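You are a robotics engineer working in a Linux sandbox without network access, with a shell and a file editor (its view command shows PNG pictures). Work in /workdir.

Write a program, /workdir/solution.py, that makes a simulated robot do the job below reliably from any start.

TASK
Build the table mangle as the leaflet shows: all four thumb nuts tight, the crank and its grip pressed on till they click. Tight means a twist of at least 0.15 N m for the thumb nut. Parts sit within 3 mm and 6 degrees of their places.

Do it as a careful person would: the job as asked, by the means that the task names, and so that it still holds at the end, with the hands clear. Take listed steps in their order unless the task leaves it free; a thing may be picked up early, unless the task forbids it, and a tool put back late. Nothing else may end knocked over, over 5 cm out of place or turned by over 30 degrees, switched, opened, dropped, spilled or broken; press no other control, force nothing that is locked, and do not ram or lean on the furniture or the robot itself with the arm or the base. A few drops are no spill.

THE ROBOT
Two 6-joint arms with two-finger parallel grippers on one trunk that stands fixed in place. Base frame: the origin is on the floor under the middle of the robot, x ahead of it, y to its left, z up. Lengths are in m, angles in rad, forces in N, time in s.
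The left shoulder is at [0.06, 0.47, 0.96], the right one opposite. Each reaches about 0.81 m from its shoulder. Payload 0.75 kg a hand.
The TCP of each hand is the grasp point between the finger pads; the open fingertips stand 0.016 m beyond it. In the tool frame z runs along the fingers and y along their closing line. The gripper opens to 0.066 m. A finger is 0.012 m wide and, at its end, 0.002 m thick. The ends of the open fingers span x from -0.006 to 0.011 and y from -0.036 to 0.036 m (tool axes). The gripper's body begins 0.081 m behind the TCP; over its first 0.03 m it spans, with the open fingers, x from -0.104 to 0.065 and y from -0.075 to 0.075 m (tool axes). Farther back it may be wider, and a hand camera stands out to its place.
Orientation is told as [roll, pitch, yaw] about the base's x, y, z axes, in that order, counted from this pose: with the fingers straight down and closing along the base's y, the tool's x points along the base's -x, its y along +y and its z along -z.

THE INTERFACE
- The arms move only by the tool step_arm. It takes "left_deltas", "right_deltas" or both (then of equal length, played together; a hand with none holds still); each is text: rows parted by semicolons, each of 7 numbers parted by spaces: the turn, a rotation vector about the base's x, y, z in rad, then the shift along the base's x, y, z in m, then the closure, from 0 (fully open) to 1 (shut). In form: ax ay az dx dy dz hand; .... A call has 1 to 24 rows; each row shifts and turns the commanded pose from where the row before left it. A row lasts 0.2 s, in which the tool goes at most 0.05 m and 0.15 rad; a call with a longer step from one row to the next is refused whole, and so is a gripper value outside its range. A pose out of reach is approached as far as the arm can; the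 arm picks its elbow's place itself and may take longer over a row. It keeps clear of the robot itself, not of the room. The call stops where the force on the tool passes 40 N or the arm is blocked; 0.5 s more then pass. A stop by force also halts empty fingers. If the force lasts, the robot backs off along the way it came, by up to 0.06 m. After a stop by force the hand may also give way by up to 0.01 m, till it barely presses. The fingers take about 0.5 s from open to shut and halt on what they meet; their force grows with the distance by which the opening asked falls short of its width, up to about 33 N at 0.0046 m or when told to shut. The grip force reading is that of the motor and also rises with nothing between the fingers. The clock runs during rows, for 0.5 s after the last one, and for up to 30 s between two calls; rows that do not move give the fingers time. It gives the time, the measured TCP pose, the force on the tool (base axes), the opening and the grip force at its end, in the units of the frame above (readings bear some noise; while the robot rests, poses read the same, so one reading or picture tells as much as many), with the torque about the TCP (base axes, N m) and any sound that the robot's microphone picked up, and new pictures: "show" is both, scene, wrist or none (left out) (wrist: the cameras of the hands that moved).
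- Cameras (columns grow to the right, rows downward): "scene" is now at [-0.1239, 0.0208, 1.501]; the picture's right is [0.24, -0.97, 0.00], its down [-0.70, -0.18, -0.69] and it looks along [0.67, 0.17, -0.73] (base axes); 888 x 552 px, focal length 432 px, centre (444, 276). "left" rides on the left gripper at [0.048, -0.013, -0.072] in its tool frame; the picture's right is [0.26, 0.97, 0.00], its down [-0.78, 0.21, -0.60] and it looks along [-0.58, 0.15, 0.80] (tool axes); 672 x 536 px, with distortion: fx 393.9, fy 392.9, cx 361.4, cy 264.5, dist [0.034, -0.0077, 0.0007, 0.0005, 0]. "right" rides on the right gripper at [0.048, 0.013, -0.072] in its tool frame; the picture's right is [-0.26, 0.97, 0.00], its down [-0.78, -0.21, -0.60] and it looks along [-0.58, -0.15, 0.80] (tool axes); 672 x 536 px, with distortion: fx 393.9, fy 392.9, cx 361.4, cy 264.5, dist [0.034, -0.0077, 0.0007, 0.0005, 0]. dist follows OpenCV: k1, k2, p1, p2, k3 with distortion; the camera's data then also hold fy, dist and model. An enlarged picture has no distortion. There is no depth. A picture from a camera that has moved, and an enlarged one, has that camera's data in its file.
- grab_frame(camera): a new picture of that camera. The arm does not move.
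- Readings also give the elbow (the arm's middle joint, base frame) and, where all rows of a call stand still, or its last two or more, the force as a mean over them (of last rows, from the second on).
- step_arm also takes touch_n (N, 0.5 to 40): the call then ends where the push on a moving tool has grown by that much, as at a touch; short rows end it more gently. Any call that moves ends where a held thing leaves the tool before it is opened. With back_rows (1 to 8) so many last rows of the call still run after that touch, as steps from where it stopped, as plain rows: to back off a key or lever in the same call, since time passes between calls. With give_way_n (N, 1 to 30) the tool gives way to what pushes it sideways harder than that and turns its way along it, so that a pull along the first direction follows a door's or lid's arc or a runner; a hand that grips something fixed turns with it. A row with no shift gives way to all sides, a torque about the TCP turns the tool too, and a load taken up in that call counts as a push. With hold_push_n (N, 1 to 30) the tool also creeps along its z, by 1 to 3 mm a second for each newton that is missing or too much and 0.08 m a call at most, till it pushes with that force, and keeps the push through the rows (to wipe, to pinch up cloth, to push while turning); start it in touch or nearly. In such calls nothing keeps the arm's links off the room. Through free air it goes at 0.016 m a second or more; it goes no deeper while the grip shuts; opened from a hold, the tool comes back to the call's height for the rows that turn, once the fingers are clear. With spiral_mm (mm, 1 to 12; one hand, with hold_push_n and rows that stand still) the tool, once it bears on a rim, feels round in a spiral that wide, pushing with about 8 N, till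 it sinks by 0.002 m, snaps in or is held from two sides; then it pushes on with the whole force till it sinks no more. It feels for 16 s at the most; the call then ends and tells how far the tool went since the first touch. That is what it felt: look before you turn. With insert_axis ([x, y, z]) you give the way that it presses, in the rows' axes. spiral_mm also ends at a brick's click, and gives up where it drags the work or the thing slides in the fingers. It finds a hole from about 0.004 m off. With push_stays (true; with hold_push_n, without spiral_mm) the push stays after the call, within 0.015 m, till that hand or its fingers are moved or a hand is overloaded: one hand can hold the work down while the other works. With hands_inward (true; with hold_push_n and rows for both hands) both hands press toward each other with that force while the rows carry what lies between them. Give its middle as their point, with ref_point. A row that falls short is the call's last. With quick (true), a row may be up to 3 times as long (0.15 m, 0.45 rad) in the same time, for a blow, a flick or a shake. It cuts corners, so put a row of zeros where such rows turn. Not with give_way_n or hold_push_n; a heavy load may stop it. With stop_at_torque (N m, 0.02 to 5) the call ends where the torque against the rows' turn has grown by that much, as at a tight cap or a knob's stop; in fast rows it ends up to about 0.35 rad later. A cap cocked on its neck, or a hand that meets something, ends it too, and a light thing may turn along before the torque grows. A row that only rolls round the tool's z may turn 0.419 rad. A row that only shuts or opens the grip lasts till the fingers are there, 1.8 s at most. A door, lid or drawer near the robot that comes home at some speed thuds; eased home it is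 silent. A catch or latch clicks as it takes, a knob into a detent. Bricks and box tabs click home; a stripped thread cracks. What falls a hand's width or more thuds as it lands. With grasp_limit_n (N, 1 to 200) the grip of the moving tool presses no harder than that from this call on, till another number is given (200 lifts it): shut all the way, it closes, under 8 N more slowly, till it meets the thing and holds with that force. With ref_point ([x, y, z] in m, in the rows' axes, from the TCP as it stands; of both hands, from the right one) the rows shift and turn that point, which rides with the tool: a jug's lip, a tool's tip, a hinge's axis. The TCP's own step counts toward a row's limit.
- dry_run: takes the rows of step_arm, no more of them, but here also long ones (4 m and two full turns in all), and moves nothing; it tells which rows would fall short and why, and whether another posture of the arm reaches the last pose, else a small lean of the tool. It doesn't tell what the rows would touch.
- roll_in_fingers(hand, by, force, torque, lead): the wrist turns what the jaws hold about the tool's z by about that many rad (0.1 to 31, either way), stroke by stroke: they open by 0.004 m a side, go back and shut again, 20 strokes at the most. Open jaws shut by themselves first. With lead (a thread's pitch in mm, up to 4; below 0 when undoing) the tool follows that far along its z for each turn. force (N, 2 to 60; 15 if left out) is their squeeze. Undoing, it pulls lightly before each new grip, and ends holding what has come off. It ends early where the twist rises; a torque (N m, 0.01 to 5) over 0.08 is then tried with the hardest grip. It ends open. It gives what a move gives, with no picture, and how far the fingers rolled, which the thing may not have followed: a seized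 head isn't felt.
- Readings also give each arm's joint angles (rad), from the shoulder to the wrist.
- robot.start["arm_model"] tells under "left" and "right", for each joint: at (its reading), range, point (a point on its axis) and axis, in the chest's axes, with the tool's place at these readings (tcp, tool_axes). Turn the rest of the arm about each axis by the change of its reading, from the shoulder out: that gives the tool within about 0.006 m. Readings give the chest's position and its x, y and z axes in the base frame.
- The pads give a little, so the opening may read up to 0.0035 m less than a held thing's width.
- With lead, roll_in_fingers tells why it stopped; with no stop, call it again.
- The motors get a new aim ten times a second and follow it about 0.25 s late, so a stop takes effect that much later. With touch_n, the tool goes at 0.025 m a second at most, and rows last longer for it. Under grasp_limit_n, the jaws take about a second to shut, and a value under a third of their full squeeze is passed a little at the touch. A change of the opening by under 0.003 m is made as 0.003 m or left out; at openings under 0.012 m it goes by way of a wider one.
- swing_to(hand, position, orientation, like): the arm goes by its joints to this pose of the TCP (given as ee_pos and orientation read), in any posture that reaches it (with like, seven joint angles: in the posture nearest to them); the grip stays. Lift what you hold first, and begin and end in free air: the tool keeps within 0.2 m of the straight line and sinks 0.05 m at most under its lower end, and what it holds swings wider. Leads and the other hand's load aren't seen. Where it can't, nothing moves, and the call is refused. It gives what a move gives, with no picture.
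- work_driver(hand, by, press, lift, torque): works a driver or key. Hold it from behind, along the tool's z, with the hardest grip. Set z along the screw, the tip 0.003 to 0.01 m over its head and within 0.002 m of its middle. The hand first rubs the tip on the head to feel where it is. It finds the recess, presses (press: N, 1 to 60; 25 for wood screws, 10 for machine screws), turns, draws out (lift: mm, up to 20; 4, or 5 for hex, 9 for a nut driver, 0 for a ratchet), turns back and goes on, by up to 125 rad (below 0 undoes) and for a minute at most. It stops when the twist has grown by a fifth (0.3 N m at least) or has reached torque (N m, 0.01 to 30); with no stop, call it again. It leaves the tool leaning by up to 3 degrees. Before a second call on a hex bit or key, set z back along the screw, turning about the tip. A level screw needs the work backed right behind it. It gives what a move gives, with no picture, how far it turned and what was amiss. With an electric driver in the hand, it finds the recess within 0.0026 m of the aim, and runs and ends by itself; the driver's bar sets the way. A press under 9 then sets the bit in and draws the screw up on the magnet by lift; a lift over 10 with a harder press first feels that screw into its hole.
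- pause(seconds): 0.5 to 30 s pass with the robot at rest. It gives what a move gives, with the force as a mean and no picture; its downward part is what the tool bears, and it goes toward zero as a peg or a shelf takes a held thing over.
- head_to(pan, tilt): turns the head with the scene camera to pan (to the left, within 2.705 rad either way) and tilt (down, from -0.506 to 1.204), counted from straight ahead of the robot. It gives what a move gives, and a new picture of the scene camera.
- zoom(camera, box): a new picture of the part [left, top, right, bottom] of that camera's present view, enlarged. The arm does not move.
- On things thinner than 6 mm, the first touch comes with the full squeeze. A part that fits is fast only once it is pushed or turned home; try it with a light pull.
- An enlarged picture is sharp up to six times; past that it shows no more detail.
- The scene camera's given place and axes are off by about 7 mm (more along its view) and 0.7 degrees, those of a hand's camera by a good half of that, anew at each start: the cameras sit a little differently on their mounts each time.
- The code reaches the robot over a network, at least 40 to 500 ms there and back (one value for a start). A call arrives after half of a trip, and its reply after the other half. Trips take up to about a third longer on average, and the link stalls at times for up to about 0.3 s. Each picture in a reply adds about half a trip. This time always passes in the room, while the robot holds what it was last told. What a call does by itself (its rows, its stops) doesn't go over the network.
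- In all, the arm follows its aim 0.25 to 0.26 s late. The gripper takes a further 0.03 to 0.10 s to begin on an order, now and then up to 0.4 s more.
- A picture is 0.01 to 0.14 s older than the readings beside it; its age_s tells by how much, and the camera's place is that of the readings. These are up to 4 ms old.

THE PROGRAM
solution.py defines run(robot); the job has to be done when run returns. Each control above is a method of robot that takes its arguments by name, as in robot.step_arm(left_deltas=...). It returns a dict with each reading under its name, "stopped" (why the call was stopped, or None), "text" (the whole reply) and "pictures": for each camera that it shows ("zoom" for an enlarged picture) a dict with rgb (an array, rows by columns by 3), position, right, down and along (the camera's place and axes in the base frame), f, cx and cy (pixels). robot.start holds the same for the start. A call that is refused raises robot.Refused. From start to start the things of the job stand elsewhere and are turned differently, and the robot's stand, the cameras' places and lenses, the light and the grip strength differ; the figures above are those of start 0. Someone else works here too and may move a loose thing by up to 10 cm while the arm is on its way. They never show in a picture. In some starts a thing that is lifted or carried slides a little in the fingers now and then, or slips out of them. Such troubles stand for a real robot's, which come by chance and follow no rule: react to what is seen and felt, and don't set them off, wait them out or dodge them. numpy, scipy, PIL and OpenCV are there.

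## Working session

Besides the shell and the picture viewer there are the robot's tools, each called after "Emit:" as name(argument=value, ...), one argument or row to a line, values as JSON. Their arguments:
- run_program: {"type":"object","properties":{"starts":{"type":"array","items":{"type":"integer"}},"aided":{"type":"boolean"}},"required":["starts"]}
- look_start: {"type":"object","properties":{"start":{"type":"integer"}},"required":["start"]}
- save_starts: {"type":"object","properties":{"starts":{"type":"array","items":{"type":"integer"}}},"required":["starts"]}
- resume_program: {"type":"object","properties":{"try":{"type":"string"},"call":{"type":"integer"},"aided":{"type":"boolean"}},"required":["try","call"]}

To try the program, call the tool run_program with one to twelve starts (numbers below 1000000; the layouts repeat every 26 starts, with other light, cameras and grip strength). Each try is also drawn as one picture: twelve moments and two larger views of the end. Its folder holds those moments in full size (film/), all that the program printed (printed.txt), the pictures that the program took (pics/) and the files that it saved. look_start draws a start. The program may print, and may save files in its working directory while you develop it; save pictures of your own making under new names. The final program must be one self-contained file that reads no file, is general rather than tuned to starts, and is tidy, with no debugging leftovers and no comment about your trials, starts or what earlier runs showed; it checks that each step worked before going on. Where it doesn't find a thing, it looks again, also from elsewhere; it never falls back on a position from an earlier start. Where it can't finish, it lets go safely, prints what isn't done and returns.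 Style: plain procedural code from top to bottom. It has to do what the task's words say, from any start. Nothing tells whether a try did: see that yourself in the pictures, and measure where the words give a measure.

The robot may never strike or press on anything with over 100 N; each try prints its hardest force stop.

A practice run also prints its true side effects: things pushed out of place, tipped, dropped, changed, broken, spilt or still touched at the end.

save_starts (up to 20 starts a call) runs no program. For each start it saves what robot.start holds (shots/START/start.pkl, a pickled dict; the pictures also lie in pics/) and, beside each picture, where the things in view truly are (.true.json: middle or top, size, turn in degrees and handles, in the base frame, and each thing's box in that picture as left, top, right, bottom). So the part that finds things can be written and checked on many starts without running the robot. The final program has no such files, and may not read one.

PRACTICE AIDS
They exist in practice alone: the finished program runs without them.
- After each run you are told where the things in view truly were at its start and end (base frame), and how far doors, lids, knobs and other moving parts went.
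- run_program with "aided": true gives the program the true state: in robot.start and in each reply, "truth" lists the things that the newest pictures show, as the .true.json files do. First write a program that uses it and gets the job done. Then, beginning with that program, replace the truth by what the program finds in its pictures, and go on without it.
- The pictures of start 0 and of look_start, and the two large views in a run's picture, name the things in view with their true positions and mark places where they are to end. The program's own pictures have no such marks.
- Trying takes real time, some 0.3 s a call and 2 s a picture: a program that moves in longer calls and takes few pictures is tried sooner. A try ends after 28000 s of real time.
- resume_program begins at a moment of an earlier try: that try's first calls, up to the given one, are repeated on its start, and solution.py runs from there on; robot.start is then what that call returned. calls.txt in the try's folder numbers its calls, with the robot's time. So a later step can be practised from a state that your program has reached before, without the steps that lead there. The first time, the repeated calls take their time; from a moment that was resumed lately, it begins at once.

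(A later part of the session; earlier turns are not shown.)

```bash
cd /workdir; cat src/40_find.py src/70_survey.py
```

```text
# ---------------------------------------------------------------- finding loose parts

RESTING = spread((1.5, 1.5, 0.25), (0.4, 0.4, 4))
LEANING = spread(2.5, 6)
TEMPLATES = {}


def ramp(values, low, high):
    return np.clip((values - low) / (high - low), 0, 1)


def colour_masks(view, things):
    """How well each pixel has each of the parts' colours, judged against the wood of the board."""
    tones = np.log(cv2.GaussianBlur(view["rgb"], (0, 0), 1.0).astype(np.float32) + 8)
    warm = (tones[..., 0] - tones[..., 2] > 0.3) & (view["valid"] > 0)
    bare = warm & (silhouette(view, things[:1]) > silhouette(view, [t for t in things[1:] if t["name"] != "table"]))
    tones = tones - (np.median(tones[bare], axis=0) if bare.sum() > 2000 else [5.25, 5.05, 4.6])
    light, red, yellow = tones.mean(2), tones[..., 0] - tones[..., 1], tones[..., 1] - tones[..., 2]
    grey = ramp(yellow, -0.08, -0.22) * ramp(red - 0.4 * yellow, -0.2, -0.1) * ramp(red, 0.45, 0.3) * ramp(yellow, -0.75, -0.6)
    return {"brass": ramp(yellow + 0.12 * light, 0.14, 0.34), "red": ramp(red, 0.35, 0.6) * ramp(yellow, 0.4, 0.2),
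            "green": ramp(red, -0.28, -0.4) * ramp(yellow, -0.42, -0.3), "blue": ramp(yellow, -0.6, -0.8), "steel": grey,
            "cream": grey * ramp(light, -0.7, -0.3),
            "black": np.maximum(grey * ramp(light, -0.2, -0.6), ramp(light, -1.1, -1.6) * ramp(yellow, 0.45, 0.25) * ramp(np.abs(red), 0.5, 0.3))}


def sphere(count):
    k = np.arange(count) + 0.5
    z, a = 1 - 2 * k / count, k * np.pi * (3 - np.sqrt(5))
    return np.c_[np.sqrt(1 - z * z) * np.cos(a), np.sqrt(1 - z * z) * np.sin(a), z]


SIGHTS = sphere(200)


def template(name, sight):
    """80 edge points of a part as seen along one of the SIGHTS: place, normal, whether on the outline."""
    if (name, sight) not in TEMPLATES:
        model, R = SHAPES[name], turn_between(Z, SIGHTS[sight])
        view = {"pose": pose(model["middle"] - SIGHTS[sight] * model["radius"] * 15, R), "f": 1500.0,
                "centre": np.array([120.0, 120.0]), "valid": np.ones((240, 240), np.uint8)}
        points, normals, outline, _ = visible_edges(view, [thing_at(name, np.eye(4))], [], 4.0)
        inside = cv2.erode(silhouette(view, [thing_at(name, np.eye(4))]), np.ones((5, 5), np.uint8))
        column, row = np.round(project(view, points)[0] + 2 * normals).astype(int).T
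        rows = np.c_[points - model["middle"], normals @ R[:, :2].T, outline & (inside[row, column] == 0)]
        TEMPLATES[name, sight] = rows[np.linspace(0, len(rows) - 1, 80).astype(int)]
    return TEMPLATES[name, sight]


def on_level(view, pixel, height):
    eye, line = view["pose"][:3, 3], sight_line(view, pixel)
    return eye + line * (height - eye[2]) / min(line[2], -0.05)


def likely_turns(view, name, centre, turns, count):
    """Of the given orientations, the few that best explain the picture near centre, with their pixels."""
    half, slack, (pixel, depth) = 27, 14, project(view, centre)
    scale = 24 * depth / (view["f"] * SHAPES[name]["radius"])
    size = 2 * (half + slack) + 1
    warp = np.c_[scale * np.eye(2), half + slack - scale * pixel]
    image = smoothed(view, max(0.7, round(0.5 / scale, 1)))
    image, mask, free = (cv2.warpAffine(a, warp, (size, size), borderMode=cv2.BORDER_REPLICATE)
                         for a in (image, view["colours"][KINDS[name]["colour"]], view["free"]))
    mask = cv2.GaussianBlur(mask, (0, 0), 1.3)
    fields = np.stack(edge_fields(image, 0.8) + [-0.2 * cv2.Sobel(mask, -1, 1, 0), -0.2 * cv2.Sobel(mask, -1, 0, 1)]) * free
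    windows = np.lib.stride_tricks.sliding_window_view(fields, (2 * slack + 1,) * 2, axis=(1, 2)).reshape(-1, (2 * slack + 1) ** 2)
    turns = np.array(turns)
    rows = np.array([template(name, sight) for sight in np.argmax(unit(centre - view["pose"][:3, 3]) @ turns @ SIGHTS.T, axis=1)])
    points = centre + rows[..., :3] @ turns.transpose(0, 2, 1)
    pixels = project(view, points)[0]
    nx, ny = np.moveaxis(unit(project(view, points + 1e-4 * rows[..., 3:6] @ turns.transpose(0, 2, 1))[0] - pixels), 2, 0)
    column, row = np.moveaxis(np.clip(np.round((pixels - pixel) * scale).astype(int) + half, 0, 2 * half), 2, 0)
    outline = rows[..., 6] / np.maximum(rows[..., 6].mean(1, keepdims=True), 0.2)
    weights = np.stack([nx * nx - ny * ny, 2 * nx * ny, nx * outline, ny * outline], axis=2).astype(np.float32)
    cells = (row * (2 * half + 1) + column)[..., None] + np.arange(4) * (2 * half + 1) ** 2
    values = csr_matrix((weights.ravel(), cells.ravel(), np.arange(len(turns) + 1) * 320), (len(turns), len(windows))) @ windows / 80
    best, found = values.max(1), []
    for k in np.argsort(-best)[:40 * count]:
        if len(found) < count and best[k] > 0.8 * best.max() and all(turn_apart(name, turns[k], R) > 25 * DEG for R, _ in found):
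            shift = np.array(divmod(values[k].argmax(), 2 * slack + 1))[::-1] - slack
            found.append((turns[k], pixel + shift / scale))
    return found


def come_to_rest(view, thing, supports):
    """Slides a thing along the line of sight till it lies on something."""
    line, corners = unit(middle_of(thing) - view["pose"][:3, 3]), carry(thing["pose"], thing["shape"]["corners"])
    line = line / -min(line[2], -0.2)
    lowest = pose(line * (corners[:, 2].min() + 10 * MM)) @ thing["pose"]
    low, high = 0.0, 0.0
    while high < 40 * MM and gap_to(dict(thing, pose=pose(-line * high) @ lowest), supports, MM) < -0.7 * MM:
        low, high = high, high + 2.5 * MM
    for _ in range(4 if high else 0):
        half = (low + high) / 2
        low, high = (half, high) if gap_to(dict(thing, pose=pose(-line * half) @ lowest), supports, MM) < -0.7 * MM else (low, half)
    T = pose(-line * (high + 0.6 * MM * (high > 0))) @ lowest
    return dict(thing, pose=T)


def with_masks(view, things):
    """The view with its colour masks, and with the masks of where a loose part may show and where nothing else explains it."""
    things = things + view.get("screens", [])
    solid_things, zone = [t for t in things if t["name"] not in ("board", "table")], thing_at("table", np.eye(4))
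    free = view["valid"] > silhouette(view, [t for t in solid_things if t["name"] not in ("holders", "leaflet", "drip pan")])
    unexplained = silhouette(view, [zone, dict(zone, pose=spot(0, 0, 28))]) * view["valid"] > cv2.dilate(silhouette(view, solid_things), np.ones((5, 5), np.uint8))
    colours = {colour: mask.astype(np.float32) for colour, mask in colour_masks(view, things).items()}
    return dict(view, colours=colours, free=free.astype(np.float32), unexplained=unexplained)


def colour_fit(view, thing):
    """How well a thing's outline holds its colour, and what share of it shows."""
    inside, mask = silhouette(view, [thing]), view["colours"][KINDS[thing["name"]]["colour"]]
    reach = 1 + 2 * int(0.12 * np.sqrt(inside.sum()) + 1)
    shown, near = inside * view["free"], (cv2.dilate(inside, np.ones((reach, reach), np.uint8)) - inside) * view["free"]
    return (mask * shown).sum() / (shown.sum() + (mask * near).sum() + 1), min(1.0, shown.sum() / (0.7 * inside.sum() + 1))


def fitted(views, thing, things):
    """The thing matched to the views, with a rating of how well it explains them by its edges and by its colour."""
    reach = int(thing["shape"]["radius"] * 0.15 * views[0]["f"] / max(project(views[0], middle_of(thing))[1], 0.05))
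    fit = match(views, [thing], things, None, (max(5, reach), 6, 4), gap=3.0)
    agreement, shown = np.array([colour_fit(view, fit["things"][0]) for view in views]).T
    return dict(fit["things"][0], rating=float(fit["score"] * np.sqrt(agreement @ shown / (shown.sum() + 1e-6) * shown.max())) - 0.03 * thing["leaning"])


def identify(view, name, pixel, things, thorough):
    """The poses of a part of this kind that best explain the picture around a pixel, the best first."""
    kind, found = KINDS[name], []
    centre = on_level(view, pixel, min(SHAPES[name]["high"] - SHAPES[name]["low"]) / 2)
    for R, at in likely_turns(view, name, centre, lying_turns(name, 48), 4):
        thing = thing_at(name, centred(name, R, on_level(view, at, centre[2])), cov=spread((3, 3, 0.25), (0.4, 0.4, 8)), leaning=False)
        found.append(fitted([view], come_to_rest(view, thing, things), things))
    best = max(found, key=lambda thing: thing["rating"], default={"rating": 0})
    crowd = [t for t in things if t["name"] not in ("board", "table")]
    radius = SHAPES[name]["radius"]
    may_lean = found and radius < 0.05 and (abs(edge_distance(centre)) < radius or gap_to(best, crowd, 2 * MM) < 2 * MM)
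    if best["rating"] > 0.13 and (may_lean or thorough and best["rating"] < 0.4):
        turns = ([turn_between(kind["axis"], axis) for axis in sphere(400)] if "axis" in kind else
                 [yaw @ turn_between(down, -Z) for down in sphere(150) for yaw in spins(Z, 24)])
        for R, at in likely_turns(view, name, centre, turns, 5):
            thing = thing_at(name, centred(name, R, on_level(view, at, centre[2])), cov=spread(2, 10), leaning=True)
            for _ in range(2):
                thing = fitted([view], come_to_rest(view, thing, things), things)
            found.append(thing)
    return sorted(found, key=lambda thing: -thing["rating"])


def edge_distance(point, name="board"):
    """How far within the board's or the table's outline a point lies."""
    return float(np.min(np.r_[point[:2] - SHAPES[name]["low"][:2], SHAPES[name]["high"][:2] - point[:2]]))


def least_rating(cell, thing):
    """What rating a find needs. It needs more far from the board, at the leaflet, and where a closer look has found nothing."""
    middle = middle_of(thing)
    if edge_distance(middle, "table") < -MM:
        return np.inf
    refuted = any(name == thing["name"] and norm(point - middle) < 0.025 for name, point in cell["blanks"])
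    odd = edge_distance(middle) < -0.06 or gap_to(thing, [thing_at("leaflet", np.eye(4))], 3 * MM) < 3 * MM
    return 0.45 if refuted or odd else 0.25


def blobs(view, name, mask, count):
    """The pixels around which the mask has about as much of its colour as such a part shows."""
    model, distance = SHAPES[name], project(view, on_level(view, np.array(mask.shape[::-1]) / 2, 0))[1]
    size = model["radius"] * view["f"] / distance
    step = max(1, int(size / 8))
    density = cv2.GaussianBlur(cv2.blur(mask, (step, step))[::step, ::step], (0, 0), 0.45 * size / step, borderType=cv2.BORDER_CONSTANT)
    sides = np.sort(model["high"] - model["low"])
    least = 0.1 * min(1.0, sides[0] * sides[2] / model["radius"] ** 2)
    rows, columns = np.nonzero((density == cv2.dilate(density, np.ones((7, 7), np.uint8))) & (density > least))
    peaks = [np.array([columns[k], rows[k]]) * float(step) for k in np.argsort(-density[rows, columns])[:count]]
    if model["radius"] > 0.03:
        _, _, boxes, _ = cv2.connectedComponentsWithStats(cv2.morphologyEx((mask > 0.5).astype(np.uint8), cv2.MORPH_CLOSE, np.ones((5, 5), np.uint8)))
        boxes = [box for box in boxes[1:] if 0.9 * size < np.hypot(box[2], box[3]) < 3 * size and box[4] > least * size ** 2]
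        peaks = [box[:2] + box[2:4] / 2 for box in boxes[:count]] + peaks[:count - 2]
    return peaks


def missing(things):
    return [name for name, kind in KINDS.items() for _ in range(kind["count"] - sum(t["name"] == name for t in things))]


def candidates(view, name, things, count, thorough):
    """Poses in which a view may show parts of a kind: in their holders or, failing that, wherever their colour shows."""
    homes = [thing_at(name, home, cov=spread((1, 1, 0.25), (0.4, 0.4, 1.5)), leaning=False, at_home=True) for home in KINDS[name]["homes"]]
    found = [fitted([view], thing, [t for t in things if t["name"] != "holders"]) for thing in homes
             if np.all(np.abs(project(view, middle_of(thing))[0] / view["valid"].shape[::-1] - 0.5) < 0.49)]
    if sum(thing["rating"] > 0.33 for thing in found) < count:
        for pixel in blobs(view, name, view["colours"][KINDS[name]["colour"]] * view["unexplained"], count + 3):
            found += identify(view, name, pixel, things + view.get("screens", []), thorough or SHAPES[name]["radius"] < 0.05)[:3]
    return [thing for thing in found if thing["rating"] > 0.18]


def find_parts(cell, views, screens, only=tuple(KINDS), guesses=()):
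    """Adds the parts that are missing and that the views show. Each pose has to fit all views that show its place."""
    things = cell["things"]
    for names in (("frame", "drive roller", "top roller", "top bar", "drip pan"),
                  ("buffer", "grip", "lower bearing", "upper bearing", "thumb nut", "crank")):
        found, names, new = [], [name for name in names if name in missing(things) and name in only], []
        masked = [with_masks(view, things + screens) for view in views] if names else []
        for view, name in product(masked, names):
            guessed = [fitted([view], guess, things + screens) for guess in guesses if in_view(view, guess)]
            for thing in guessed + candidates(view, name, things + screens, missing(things).count(name), len(only) == 1):
                others = [other for other in masked if norm((other["pose"] - view["pose"])[:3, 3]) > 0.02 and in_view(other, thing)]
                if others:
                    thing = fitted([view] + others, dict(thing, cov=spread(6, 8) if thing["leaning"] else RESTING), things + screens)
                found.append(dict(thing, rating=thing["rating"] * (1.2 if thing.get("at_home") else 1), cov=LEANING if thing["leaning"] else RESTING))
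        for thing in sorted(found, key=lambda thing: -thing["rating"]):
            if thing["name"] in missing(things) and thing["rating"] > least_rating(cell, thing) \
                    and gap_to(thing, [t for t in things if t["name"] in KINDS], MM) > -3 * MM \
                    and all(norm(middle_of(thing) - middle_of(other)) > 15 * MM for other in new):
                new.append(thing)
                things.append(thing)


# ---------------------------------------------------------------- getting to know the bench

PARKED = {"left": np.array([-1.0, -0.45, 2.0, 0, 1.5, 0]), "right": np.array([-0.15, -0.45, 2.0, 0, 1.5, 0])}
BENCH_HEIGHT = 0.75


def park(cell, hand):
    if np.abs(hand["q"] - PARKED[hand["side"]]).max() > 0.15:
        travel(cell, hand, PARKED[hand["side"]])


def other_hand(cell, hand):
    return cell["hands"]["left" if hand["side"] == "right" else "right"]


def corners_of(x, y, z):
    return np.array([(a, b, c) for a in x for b in y for c in z]) * MM


def find_bench(cell):
    """Finds the board in the head's picture and makes the middle of the base the origin."""
    view = view_of(take_readings(cell, cell["robot"].grab_frame(camera="scene"))["pictures"]["scene"])
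    bench = [thing_at(name, np.eye(4)) for name in ("board", "holders", "base")]
    aim, fits = on_level(view, view["centre"], BENCH_HEIGHT), []
    for x in (-0.2, -0.1, 0, 0.1, 0.2):
        for y in (-0.12, 0, 0.12):
            guess = dict(view, pose=pose(-aim - [x, y, 0]) @ view["told"], rides=True)
            fits.append(search(guess, bench, rig={"pivot": guess["pose"][:3, 3], "cov": spread((45, 45, 15), 0.7)}, count=2))
    fit = max(fits, key=lambda fit: fit["score"] * min(1.0, fit["counts"].sum() / 300))
    if fit["score"] < 0.35:
        return False
    found = fit["views"][0]["pose"]
    shift_origin(cell, view["told"][:3, 3] - found[:3, 3])
    cell["scene"] = {"pose": found, "f": view["f"], "centre": view["centre"], "size": view["valid"].shape[::-1], "fix": found @ inverse(view["told"])}
    cell["things"], cell["mounted"]["base", 0] = bench, bench[2]
    return True


def board_views(cell):
    """Three enlarged pictures of the board, with both arms out of the way."""
    for hand in cell["hands"].values():
        park(cell, hand)
    return [scene_view(cell, corners_of((-245, 125), y, (0, 30))) for y in ((120, 395), (-140, 200), (-395, -120))]


def align_head(cell, views):
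    """Finds how the head truly stands to the board. The table's edge can pass for the board's, so it starts from many poses."""
    views, bench, screens = [dict(view, rides=True) for view in views], fixed(cell["things"]), screens_of(cell)
    rig = {"pivot": np.array([-0.08, 0, 0]), "cov": spread((8, 8, 14), 1.0)}
    starts = [fit["steps"] for view in views for fit in scatter(view, bench, screens, rig, 5)]
    fit = max((match(views, bench, screens, rig, (10, 6, 4), steps) for steps in starts), key=lambda fit: fit["scores"].sum())
    lift = match(views, bench, screens, rig, (6, 4, 4), fit["steps"])["lift"]
    cell["scene"].update(pose=lift @ cell["scene"]["pose"], fix=lift @ cell["scene"]["fix"])
    shift = (inverse(cell["scene"]["fix"]) @ cell["scene"]["pose"] - cell["scene"]["pose"])[:3, 3] - cell["origin"]
    shift_origin(cell, shift)
    return [dict(ridden(view, lift), rides=False) for view in views]


def shift_origin(cell, shift):
    cell["origin"] = cell["origin"] + shift
    for hand in cell["hands"].values():
        hand["shoulder"] = hand["shoulder"] - shift


def survey(cell, views):
    """Forgets the loose parts that the head's views of the board don't show, and finds those that are missing."""
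    for thing in [thing for thing in cell["things"] if thing["name"] in KINDS and not thing.get("mounted") and not thing.get("rides")]:
        fit = match(views, [thing], without(cell["things"], thing) + screens_of(cell), None, (4,), gap=3.0)
        if fit["counts"][0] > 40 and fit["score"] < 0.25:
            cell["things"] = without(cell["things"], thing)
    for _ in range(2):
        find_parts(cell, views, screens_of(cell))


def mangle_view(cell, y):
    """A picture from the head of a stretch of the mangle. Where the mangle has slid as a whole, that is noted."""
    base, built = cell["mounted"]["base", 0], [thing for thing in cell["things"] if thing.get("mounted") or thing["name"] == "base"]
    view = scene_view(cell, carry(base["pose"], corners_of((-60, 60), y, (0, 150))))
    rig = {"pivot": base["pose"][:3, 3], "cov": spread((5, 5, 0.01), (0.01, 0.01, 1.5))}
    fit = search(dict(view, rides=True), fixed(built), screens_of(cell) + without(cell["things"], *built), rig)
    if fit["score"] > 0.35 and norm(fit["steps"][0] * [1, 1, 1, 0, 0, 0.1]) > 1.5 * MM:
        for thing in built:
            thing["pose"] = inverse(fit["lift"]) @ thing["pose"]
    return view


def inspect(cell, parts):
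    """Looks from the head at how parts sit in the mangle, with both arms out of the way."""
    for hand in cell["hands"].values():
        park(cell, hand)
    views = [dict(mangle_view(cell, y), rides=True) for y in ((-150, 0), (0, 115))]
    things = parts + fixed(without(cell["things"], *parts))
    fit = match(views, things, screens_of(cell), {"pivot": views[0]["pose"][:3, 3], "cov": spread(1.5, 0.1)}, (10, 6, 4))
    for part, found, score, count in zip(parts, fit["things"], fit["scores"], fit["counts"]):
        if count > 30:
            part.update(pose=found["pose"] if score > 0.28 else part["pose"], score=max(score, part["score"]))


def from_above(hand, point, spin):
    """Orientations of the tool for looking down at a point, rolled by about spin, each with its cost."""
    outward = unit((point - hand["shoulder"]) * [1, 1, 0])
    turns = [(turn(np.cross(outward, Z) * lean) @ turn_between(X, outward) @ FINGERS_DOWN @ turn((spin + roll) * Z), roll)
             for lean, roll in product(np.arange(-20, 61, 10) * DEG, np.arange(-30, 31, 15) * DEG)]
    return [(R, abs(roll) + 2 * angle_between(R @ hand["mount"][:3, 2], -Z) ** 2) for R, roll in turns]


def scout(cell, hand, point, distance, turns):
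    """A view of a place from a hand's camera, in the cheapest orientation that has room. None if there is none."""
    obstacles, camera = cell["things"] + screens_of(cell)[:3], hand["mount"]
    options = [(pose(point - R @ (camera[:3, 3] + (distance + more) * camera[:3, 2]), R), cost + 25 * more) for R, cost in turns for more in (0, 0.05)]
    for cost, T in sorted(((cost + posture_cost(hand, T, 0), T) for T, cost in options), key=lambda option: option[0]):
        if cost < NEVER / 2 and room_at(hand, T, OPENING, obstacles, 0.02) >= 0.02:
            park(cell, other_hand(cell, hand))
            travel(cell, hand, reachable(hand, T))
            if hand["closure"] > 0.05:
                set_fingers(cell, hand, OPENING)
            if hand["mount score"] < 0.8:
                calibrate_mount(cell, hand)
            view = look(cell, hand)
            return view and dict(view, screens=screens_of(cell, hand)[3:] + fixed_fingers(hand))
    return None


def views_round(cell, point, distance):
    """Views of a place from three sides, by the nearer hand."""
    hand = min(cell["hands"].values(), key=lambda hand: norm(point - hand["shoulder"]))
    return list(filter(None, [scout(cell, hand, point, distance, from_above(hand, point, spin)) for spin in (1.3, 0, -1.3)]))


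def is_doubtful(part):
    """Whether a loose part needs a closer look: it leans, showed poorly, or has eluded the fingers again and again."""
    misses = len(part.get("failed", []))
    if misses >= part.get("patience", 2):
        part.update(patience=misses + 2, studied=False, rating=0.0)
    return not part.get("studied") and not part.get("astray") and (part["leaning"] or part["rating"] < (0.4 if part["shape"]["radius"] < 0.05 else 0.3))


def doubt(cell, part):
    """Drops a part that can't be taken where it seems to lie, and asks more of a new find there."""
    forget(cell, part)
    cell["blanks"].append((part["name"], middle_of(part)))


def study(cell, part):
    """Finds anew, from close by and from several sides, what lies where a doubtful part was thought to be."""
    name, point = part["name"], middle_of(part)
    views = views_round(cell, point, 0.16 + 1.5 * part["shape"]["radius"])
    forget(cell, part)
    known = loose_parts(cell, name)
    find_parts(cell, views, screens_of(cell)[:3], [name], [dict(part, cov=LEANING if part["leaning"] else RESTING)])
    near = [thing for thing in without(loose_parts(cell, name), *known) if norm(middle_of(thing) - point) < 0.04]
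    for thing in near:
        thing.update(studied=True, failed=part.get("failed", []), patience=part.get("patience", 2))
    if not near:
        cell["blanks"].append((name, point))


def search_bench(cell, name):
    """Looks for a part from the head, then with the hands all over the bench, beginning near its holder. Doubtful finds are studied."""
    places = np.array([(40, -300, 0), (40, 300, 0), (-150, -290, 0), (-150, 290, 0), (0, 0, 0), (-170, 0, 0), (190, -300, 0), (190, 300, 0)]) * MM
    homes = [home[:3, 3] for home in KINDS[name]["homes"]]
    for place in [None] + sorted(places, key=lambda place: min((norm(place - home) for home in homes), default=0)):
        if place is None:
            survey(cell, board_views(cell))
        else:
            find_parts(cell, views_round(cell, place, 0.3), screens_of(cell)[:3], [name])
        for _ in range(3):
            for part in list(filter(is_doubtful, loose_parts(cell, name)))[:1]:
                study(cell, part)
        if loose_parts(cell, name):
            return
    cell["blanks"] = [blank for blank in cell["blanks"] if blank[0] != name]


def loose_parts(cell, name):
    return [thing for thing in cell["things"] if thing["name"] == name and not thing.get("mounted")]


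def set_up(robot):
    """Finds the bench and the parts, and lets both hands learn where they truly are."""
    cell = {"robot": robot, "origin": np.zeros(3), "chest": np.array(robot.start["chest position"]), "things": [], "mounted": {}, "sounds": "",
            "blanks": [], "hands": {side: new_hand(side, robot.start) for side in ("left", "right")}}
    for side, hand in cell["hands"].items():
        raised = hand["q"] - [0, 0.2, 0, 0, 0, 0]
        follow(cell, hand, joint_line(hand, hand["q"], raised) + joint_line(hand, raised, PARKED[side]))
    pan, tilt = robot.start["head pan, tilt"]
    for turn_by, nod in ((0, 0), (0.15, 0.1), (-0.15, 0.1), (0, -0.15)):
        if turn_by or nod:
            robot.head_to(pan=pan + turn_by, tilt=min(tilt + nod, 1.2))
        if find_bench(cell):
            survey(cell, align_head(cell, board_views(cell)))
            for hand, y in ((cell["hands"]["right"], -0.25), (cell["hands"]["left"], 0.27)):
                points = [(np.array([x, y, 0]), spin) for x, spin in ((-0.12, 0), (0.02, 1.2), (0.02, -1.2))]
                views = [scout(cell, hand, point, 0.33, from_above(hand, point, spin)) for point, spin in points]
                find_parts(cell, list(filter(None, views)), screens_of(cell)[:3])
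            return cell
    return None
```

```bash
cd /workdir; cat src/devtail.py; ls runs/041*
```

```text
# ================= DEV ONLY =================
import pickle, time, traceback, copy
from PIL import Image, ImageDraw
np.set_printoptions(precision=1, suppress=True, linewidth=220)
DEV = {"calls": 0, "time": 0, "depth": 0, "moves": [], "n": 0, "last": None, "t0": time.time()}
def dlog(*a):
    with open("log.txt", "a") as f: print("%4d %4.0f %s" % (DEV["calls"], DEV["time"], " " * DEV["depth"]), *a, file=f)
class Counted:
    def __init__(s, robot): s.r, s.start, s.Refused = robot, robot.start, robot.Refused
    def __getattr__(s, name):
        def call(**kw):
            if time.time() - DEV["t0"] > DEV_CAP: raise RuntimeError("time cap")
            r = getattr(s.r, name)(**kw); DEV["calls"] += 1; DEV["time"] = r.get("time", DEV["time"]); DEV["last"] = r
            if r.get("stopped"): dlog("STOPPED", name, r["stopped"])
            extra = [l for l in r.get("text", "").split("\n") if l and not l.startswith(("time", "left", "right", "chest", "head pan", "stopped", "stops so far"))]
            if extra and name not in ("grab_frame", "zoom"): dlog("TEXT", name, " | ".join(extra)[:400])
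            return r
        return call
def strip(cell):
    shapes = {id(v): k for k, v in SHAPES.items()}
    class P(pickle.Pickler):
        def persistent_id(s, o): return shapes.get(id(o)) if isinstance(o, dict) else "robot" if isinstance(o, Counted) else None
    return P
def dsave(cell, tag, **more):
    with open("ck_%04d_%s.pkl" % (DEV["calls"], tag), "wb") as f: strip(cell)(f).dump(dict(more, cell=cell, calls=DEV["calls"]))
def dload(path, robot=None):
    class U(pickle.Unpickler):
        def persistent_load(s, k): return robot if k == "robot" else SHAPES[k]
    return U(open(path, "rb")).load()
def mm(v): return np.round(np.asarray(v) * 1000, 1)
def pstr(T): return "%s %s" % (mm(T[:3, 3]), np.round(turn_vector(T[:3, :3]) / DEG, 1))
def wrap(name, before=None, after=None):
    inner = globals()[name]
    def outer(*a, **k):
        c = before(*a, **k) if before else None
        DEV["depth"] += 1; t = time.process_time()
        try: r = inner(*a, **k)
        finally: DEV["depth"] -= 1
        if after: after(r, c, time.process_time() - t, *a, **k)
        return r
    globals()[name] = outer
def draw(view, things, others, name):
    im = Image.fromarray(view["rgb"]); d = ImageDraw.Draw(im); pts, _, _, own = visible_edges(view, things, others, 5.0)
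    for (u, v), o in zip(project(view, pts)[0], own): d.point([(u + .5, v + .5), (u + 1.5, v + .5)], fill=(255, 0, 255) if things[o].get("rides") else (0, 255, 255))
    im.save(name, quality=88)
def _look(r, c, t, cell, hand, focus=()):
    if r is None: return dlog("look", hand["side"], "LOST")
    s = step_of(tool(hand) @ inverse(c[0]), c[0][:3, 3]); held = hand["held"]; txt = ""
    if held:
        g = step_of(hand["grasp"] @ inverse(c[1]), carry(c[1], held["shape"]["middle"])); txt = "| held %.2f/%d %s %s" % (held["score"], held["count"], mm(g[:3]), g[3:] / DEG)
    for f, p in zip(focus, c[2]):
        g = step_of(f["pose"] @ inverse(p), middle_of(f)); txt += " | %s %.2f/%d %s %s" % (f["name"][:9], f["score"], f["count"], mm(g[:3]), g[3:] / DEG)
    dlog("look", hand["side"][0], "%.1fs" % t, mm(s[:3]), s[3:] / DEG, txt)
    os.makedirs("ov", exist_ok=True); draw(r, cell["things"] + bodies(hand, T=tool(hand))[:2], screens_of(cell, hand), "ov/%04d.jpg" % DEV["calls"])
def _prelook(cell, hand, focus):
    os.makedirs("lk", exist_ok=True)
    with open("lk/%04d.pkl" % (DEV["calls"] + 1), "wb") as f: strip(cell)(f).dump(dict(cell=cell, hand=hand, focus=focus))
wrap("pressing_stance", None, lambda r, c, t, cell, part: dlog("stance", r[0] and (r[0]["side"], np.round(r[1][:, 2] * 10), np.round(r[1][:, 0] * 10))))
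wrap("look", lambda cell, hand, focus=(): (_prelook(cell, hand, focus) or tool(hand), hand.get("grasp"), [f["pose"] for f in focus]), _look)
def _follow(r, c, t, cell, hand, path, contact=False, again=2):
    DEV["moves"].append(dict(c, side=hand["side"], path=np.array(path), end=hand["q"].copy(), contact=contact, call=DEV["calls"], held=hand["held"] and hand["held"]["name"]))
    A, B = links(hand, path[-1])[2], links(hand, hand["q"])[2]
    if len(path) > 1 or contact: dlog("move", hand["side"][0], len(path), "by", mm(A[:3, 3] - links(hand, c["q"])[2][:3, 3]), "miss", mm(B[:3, 3] - A[:3, 3]), "F", r[hand["side"] + "_contact_force"], "C" * contact)
wrap("follow", lambda cell, hand, *a, **k: dict(q=hand["q"].copy(), aim=hand["aim"].copy(), way=hand["way"].copy(), fr=friction_of(hand, hand["q"])), _follow)
wrap("settle", lambda cell, hand, goal, tol, point=TIP, lever=0.03, loose=Z: (DEV["calls"], misfit(hand, goal, point, lever, loose)[1]), lambda r, c, t, *a, **k: dlog("settle", mm(c[1]), "->", mm(r), "in", DEV["calls"] - c[0]))
wrap("plan", None, lambda r, c, t, cell, part, goals: dlog("plan", part["name"], pstr(part["pose"]), "%.1fs" % t, r and "%s cost %.1f n%d w%.0f z@pick %s z@stop %s %s" % (
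    r["hand"]["side"], r["cost"], r["stretches"], r["width"] * 1000, np.round((part["pose"] @ r["grasp"])[:3, 2] * 10), np.round((r["stop"]["pose"] @ r["grasp"])[:3, 2] * 10), "goal" if "turn" in r["stop"] else mm(r["stop"]["pose"][:3, 3]))))
def _found(r, c, t, cell, *a):
    things = cell["things"]
    for x in things[c:]: dlog("found", x["name"], pstr(x["pose"]), "r%.2f" % x["rating"], "lean" * x["leaning"])
    dlog("find %.1fs missing" % t, missing(things))
wrap("find_parts", lambda cell, *a: len(cell["things"]), _found)
wrap("set_fingers", None, lambda r, c, t, cell, hand, w, **k: dlog("fingers", mm(w), "->", mm(hand["width"]), r[hand["side"] + "_gripper_force"]))
wrap("calibrate_mount", lambda cell, hand: hand["mount"], lambda r, c, t, cell, hand: dlog("mount", "%.2f" % hand["mount score"], pstr(inverse(c) @ hand["mount"])))
for _n in DEV_TRACE:
    wrap(_n, (lambda n: lambda *a, **k: dlog(n.upper()))(_n), (lambda n: lambda r, c, t, *a, **k: dlog(n, "=", r if not isinstance(r, dict) else "dict") if r is not None else None)(_n))
wrap("seated", None, lambda r, c, t, cell, step, part: dlog("seated", r, pstr(part["pose"]), "seat", pstr(seat_of(cell, step)[0])))
wrap("watch_nut", None, lambda r, c, t, cell, hand, nut: dlog("watch", r and mm(r), "in tool", mm(carry(inverse(tool(hand)) @ nut["pose"], 7.5 * MM * Z))))
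wrap("wrench", None, lambda r, c, t, *a: dlog("wrench %.2f" % r))
wrap("orbit", None, lambda r, c, t, cell, hand, *a: dlog("orbit tw %.2f w %.1f" % (-hand["wrench"][3:] @ tool(hand)[:3, 2], hand["width"] * 1000), np.round(hand["wrench"][:3])))
wrap("turning_stance", None, lambda r, c, t, cell, nut: dlog("stance", r[0] and (r[0]["side"], round(np.degrees(np.arccos(-r[1][2, 2]))))))
wrap("push", None, lambda r, c, t, cell, hand, f, p: dlog("push %.0f" % norm(f), mm(tool(hand)[:3, 3]), np.round(hand["wrench"][:3]), cell["sounds"]))
wrap("slide_to", None, lambda r, c, t, cell, hand, step, goal, h: dlog("slide_to", mm(h), r, hand["held"] and mm((inverse(seat_of(cell, step)[0]) @ hand["held"]["pose"])[:3, 3])))
wrap("inspect", lambda cell, parts: [p["pose"] for p in parts], lambda r, c, t, cell, parts: [dlog("inspect", p["name"], "%.2f" % p["score"], mm(middle_of(p) - carry(T, p["shape"]["middle"])), "at", mm(middle_of(p))) for p, T in zip(parts, c)])
def _swing(r, c, t, cell, crank):
    dlog("swing %.1f -> %.1f %.2f %.1fs" % (c, swing_of(crank) / DEG, crank["score"], t), "hub", mm(crank["pose"][:3, 3]), "base", pstr(cell["mounted"]["base", 0]["pose"]))
    draw(DEV["head"], cell["things"], screens_of(cell), "ov/%04d.jpg" % DEV["calls"])
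wrap("find_swing", lambda cell, crank: swing_of(crank) / DEG, _swing)
wrap("mangle_view", None, lambda r, c, t, *a: DEV.update(head=r))
wrap("rub", None, lambda r, c, t, cell, hand, step, *a: dlog("rub", mm((inverse(seat_of(cell, step)[0]) @ hand["held"]["pose"])[:3, 3])))
def _creep(r, c, t, cell, hand, *a):
    step = STEPS[DEV["index"]]; p = hand["held"]["pose"]; S = seat_of(cell, step)[0]
    dlog("creep %.1f" % (r * 1000), mm(p[:3, 3] - S[:3, 3]), np.round(np.cross(S[:3, 1], p[:3, 1]) / DEG, 1), np.round(hand["wrench"][:3]))
wrap("creep", None, _creep)
_push_on = push_on
def push_on(cell, hand, step, goal):
    global creep
    inner, depth, part = creep, DEPTHS[step[0]] * MM, hand["held"]
    creep = lambda *a: inner(*a) + (height_over(cell, step, part) < depth - 7 * MM)
    for k in range(DEV_REPEAT):
        glide(cell, hand, aim_for(cell, hand, step, goal, depth + 12 * MM), 6 * MM)
        if not still_held(cell, hand, guides_of(cell, step)) or not line_up(cell, hand, step, goal, depth + 12 * MM, 1.5 * MM, 5): break
        ok = ease_on(cell, hand, step, goal); relax(cell, hand); loosen(guides_of(cell, step))
        if not hand["held"] or not still_held(cell, hand, guides_of(cell, step)): break
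        dlog("TRIAL", step[0], ok, mm(part["pose"][:3, 3] - seat_of(cell, step)[0][:3, 3]))
        for _ in range(3):
            if height_over(cell, step, part) < depth + 3 * MM: glide(cell, hand, pose(seat_of(cell, step)[1] * (depth + 9 * MM - height_over(cell, step, part))) @ tool(hand), 4 * MM, contact=True)
    creep = inner
    return bool(hand["held"]) and _push_on(cell, hand, step, goal)
_run, _do_step, _finish = run, do_step, finish
def whole(robot):
    def do_step_(cell, step):
        index = STEPS.index(step); DEV["cell"] = cell
        dsave(cell, "s%02d" % index, index=index); DEV["index"] = index; dlog("=== STEP", index, step[:2], "real %.0f cpu %.0f" % (time.time() - DEV["t0"], time.process_time()))
        return _do_step(cell, step)
    def finish_(cell):
        dsave(cell, "s18", index=18); dlog("=== STEP 18 finish"); return _finish(cell)
    globals().update(do_step=do_step_, finish=finish_)
    try: _run(robot)
    except Exception as e:
        dlog(traceback.format_exc()); print("CRASH", repr(e)[:200])
    dlog("END real %.0f cpu %.0f" % (time.time() - DEV["t0"], time.process_time()))
    if "cell" in DEV: dlog("origin", mm(DEV["cell"]["origin"]), [(h["error"][18:] / DEG, mm(h["error"][6:9])) for h in DEV["cell"]["hands"].values()]); dsave(DEV["cell"], "end", index=DEV.get("index", 0))
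def run(robot):
    DEV["t0"] = time.time(); robot = Counted(robot); first = 0; cell = None
    if not DEV_RESUME and DEV_LAST == 99: return whole(robot)
    try:
        if DEV_RESUME:
            ck = dload(DEV_RESUME, robot); cell, first, DEV["calls"] = ck["cell"], ck["index"], ck["calls"]; cell.setdefault("sounds", ""); cell.setdefault("blanks", []); cell["mounted"].setdefault(("base", 0), cell["things"][2])
        else:
            cell = set_up(robot)
        dlog("origin", mm(cell["origin"]))
        if DEV_SCRIPT: return exec(open("/workdir/" + DEV_SCRIPT).read(), dict(globals(), cell=cell, robot=robot))
        for index in range(first, min(DEV_LAST, len(STEPS))):
            if index in DEV_SKIP: continue
            dsave(cell, "s%02d" % index, index=index); DEV["index"] = index; dlog("=== STEP", index, STEPS[index][:2], "real %.0f cpu %.0f" % (time.time() - DEV["t0"], time.process_time()))
            if not do_step(cell, STEPS[index]):
                print("Not done from", index, STEPS[index][:2]); break
        else:
            dsave(cell, "s%02d" % (index + 1), index=index + 1)
            if index + 1 == len(STEPS):
                STEPS[:] = [s for k, s in enumerate(STEPS) if k not in DEV_SKIP]; dlog("=== STEP 18 finish"); print("AMISS", finish(cell))
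        if not any(hand["held"] for hand in cell["hands"].values()):
            for hand in cell["hands"].values(): park(cell, hand)
    except Exception as e:
        dlog(traceback.format_exc()); print("CRASH", repr(e)[:200])
    finally:
        dlog("END real %.0f cpu %.0f" % (time.time() - DEV["t0"], time.process_time())); pickle.dump(DEV["moves"], open("moves.pkl", "wb"))
        if cell: dsave(cell, "end", index=DEV.get("index", 0))
runs/041_start321:
calls.txt
ck_0023_s00.pkl
ck_0081_s01.pkl
ck_0122_s02.pkl
ck_0156_s03.pkl
ck_0187_s04.pkl
ck_0275_s05.pkl
ck_0336_s06.pkl
ck_0389_s07.pkl
ck_0428_s08.pkl
ck_0458_s09.pkl
ck_0536_s10.pkl
ck_0614_s11.pkl
ck_0658_s12.pkl
ck_0757_s13.pkl
ck_0855_s14.pkl
ck_0955_s15.pkl
ck_1045_s16.pkl
ck_1156_s17.pkl
ck_1216_s18.pkl
ck_1224_end.pkl
film
film.png
lk
log.txt
ov
pics
printed.txt
solution.py

runs/041_start325:
calls.txt
ck_0023_s00.pkl
ck_0087_s01.pkl
ck_0117_s02.pkl
ck_0152_s03.pkl
ck_0209_s04.pkl
ck_0271_s05.pkl
ck_0324_s06.pkl
ck_0384_s07.pkl
ck_0433_s08.pkl
ck_0466_s09.pkl
ck_0533_s10.pkl
ck_0587_s11.pkl
ck_0643_s12.pkl
ck_0757_s13.pkl
ck_0850_s14.pkl
ck_0948_s15.pkl
ck_1039_s16.pkl
ck_1203_s17.pkl
ck_1267_s18.pkl
ck_1275_end.pkl
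film
film.png
lk
log.txt
ov
pics
printed.txt
solution.py

runs/041_start328:
calls.txt
ck_0024_s00.pkl
ck_0085_s01.pkl
ck_0122_s02.pkl
ck_0164_s03.pkl
ck_0220_s04.pkl
ck_0265_s05.pkl
ck_0318_s06.pkl
ck_0369_s07.pkl
ck_0405_s08.pkl
ck_0439_s09.pkl
ck_0534_s10.pkl
ck_0598_s11.pkl
ck_0653_s12.pkl
ck_0793_s13.pkl
ck_0877_s14.pkl
ck_1023_s15.pkl
ck_1145_s16.pkl
ck_1501_s17.pkl
ck_1733_s18.pkl
ck_1740_end.pkl
film
film.png
lk
log.txt
ov
pics
printed.txt
solution.py

runs/041_start329:
calls.txt
ck_0024_s00.pkl
ck_0089_s01.pkl
ck_0129_s02.pkl
ck_0164_s03.pkl
ck_0207_s04.pkl
ck_0247_s05.pkl
ck_0301_s06.pkl
ck_0353_s07.pkl
ck_0388_s08.pkl
ck_0425_s09.pkl
ck_0490_s10.pkl
ck_0584_s11.pkl
ck_0633_s12.pkl
ck_0741_s13.pkl
ck_0838_s14.pkl
ck_0937_s15.pkl
ck_1036_s16.pkl
ck_1101_s17.pkl
ck_1222_s18.pkl
ck_1252_end.pkl
film
film.png
lk
log.txt
ov
pics
printed.txt
solution.py

runs/041_start338:
calls.txt
ck_0024_s00.pkl
ck_0131_s01.pkl
ck_0504_end.pkl
film
film.png
lk
log.txt
ov
pics
printed.txt
solution.py

runs/041_start360:
calls.txt
ck_0025_s00.pkl
ck_0071_s01.pkl
ck_0109_s02.pkl
ck_0164_s03.pkl
ck_0195_s04.pkl
ck_0235_s05.pkl
ck_0287_s06.pkl
ck_0339_s07.pkl
ck_0379_s08.pkl
ck_0429_s09.pkl
ck_0476_s10.pkl
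ck_0538_s11.pkl
ck_0588_s12.pkl
ck_0688_s13.pkl
ck_0789_s14.pkl
ck_0898_s15.pkl
ck_1007_s16.pkl
ck_1137_s17.pkl
ck_1260_s18.pkl
ck_1305_end.pkl
film
film.png
lk
log.txt
ov
pics
printed.txt
solution.py
```

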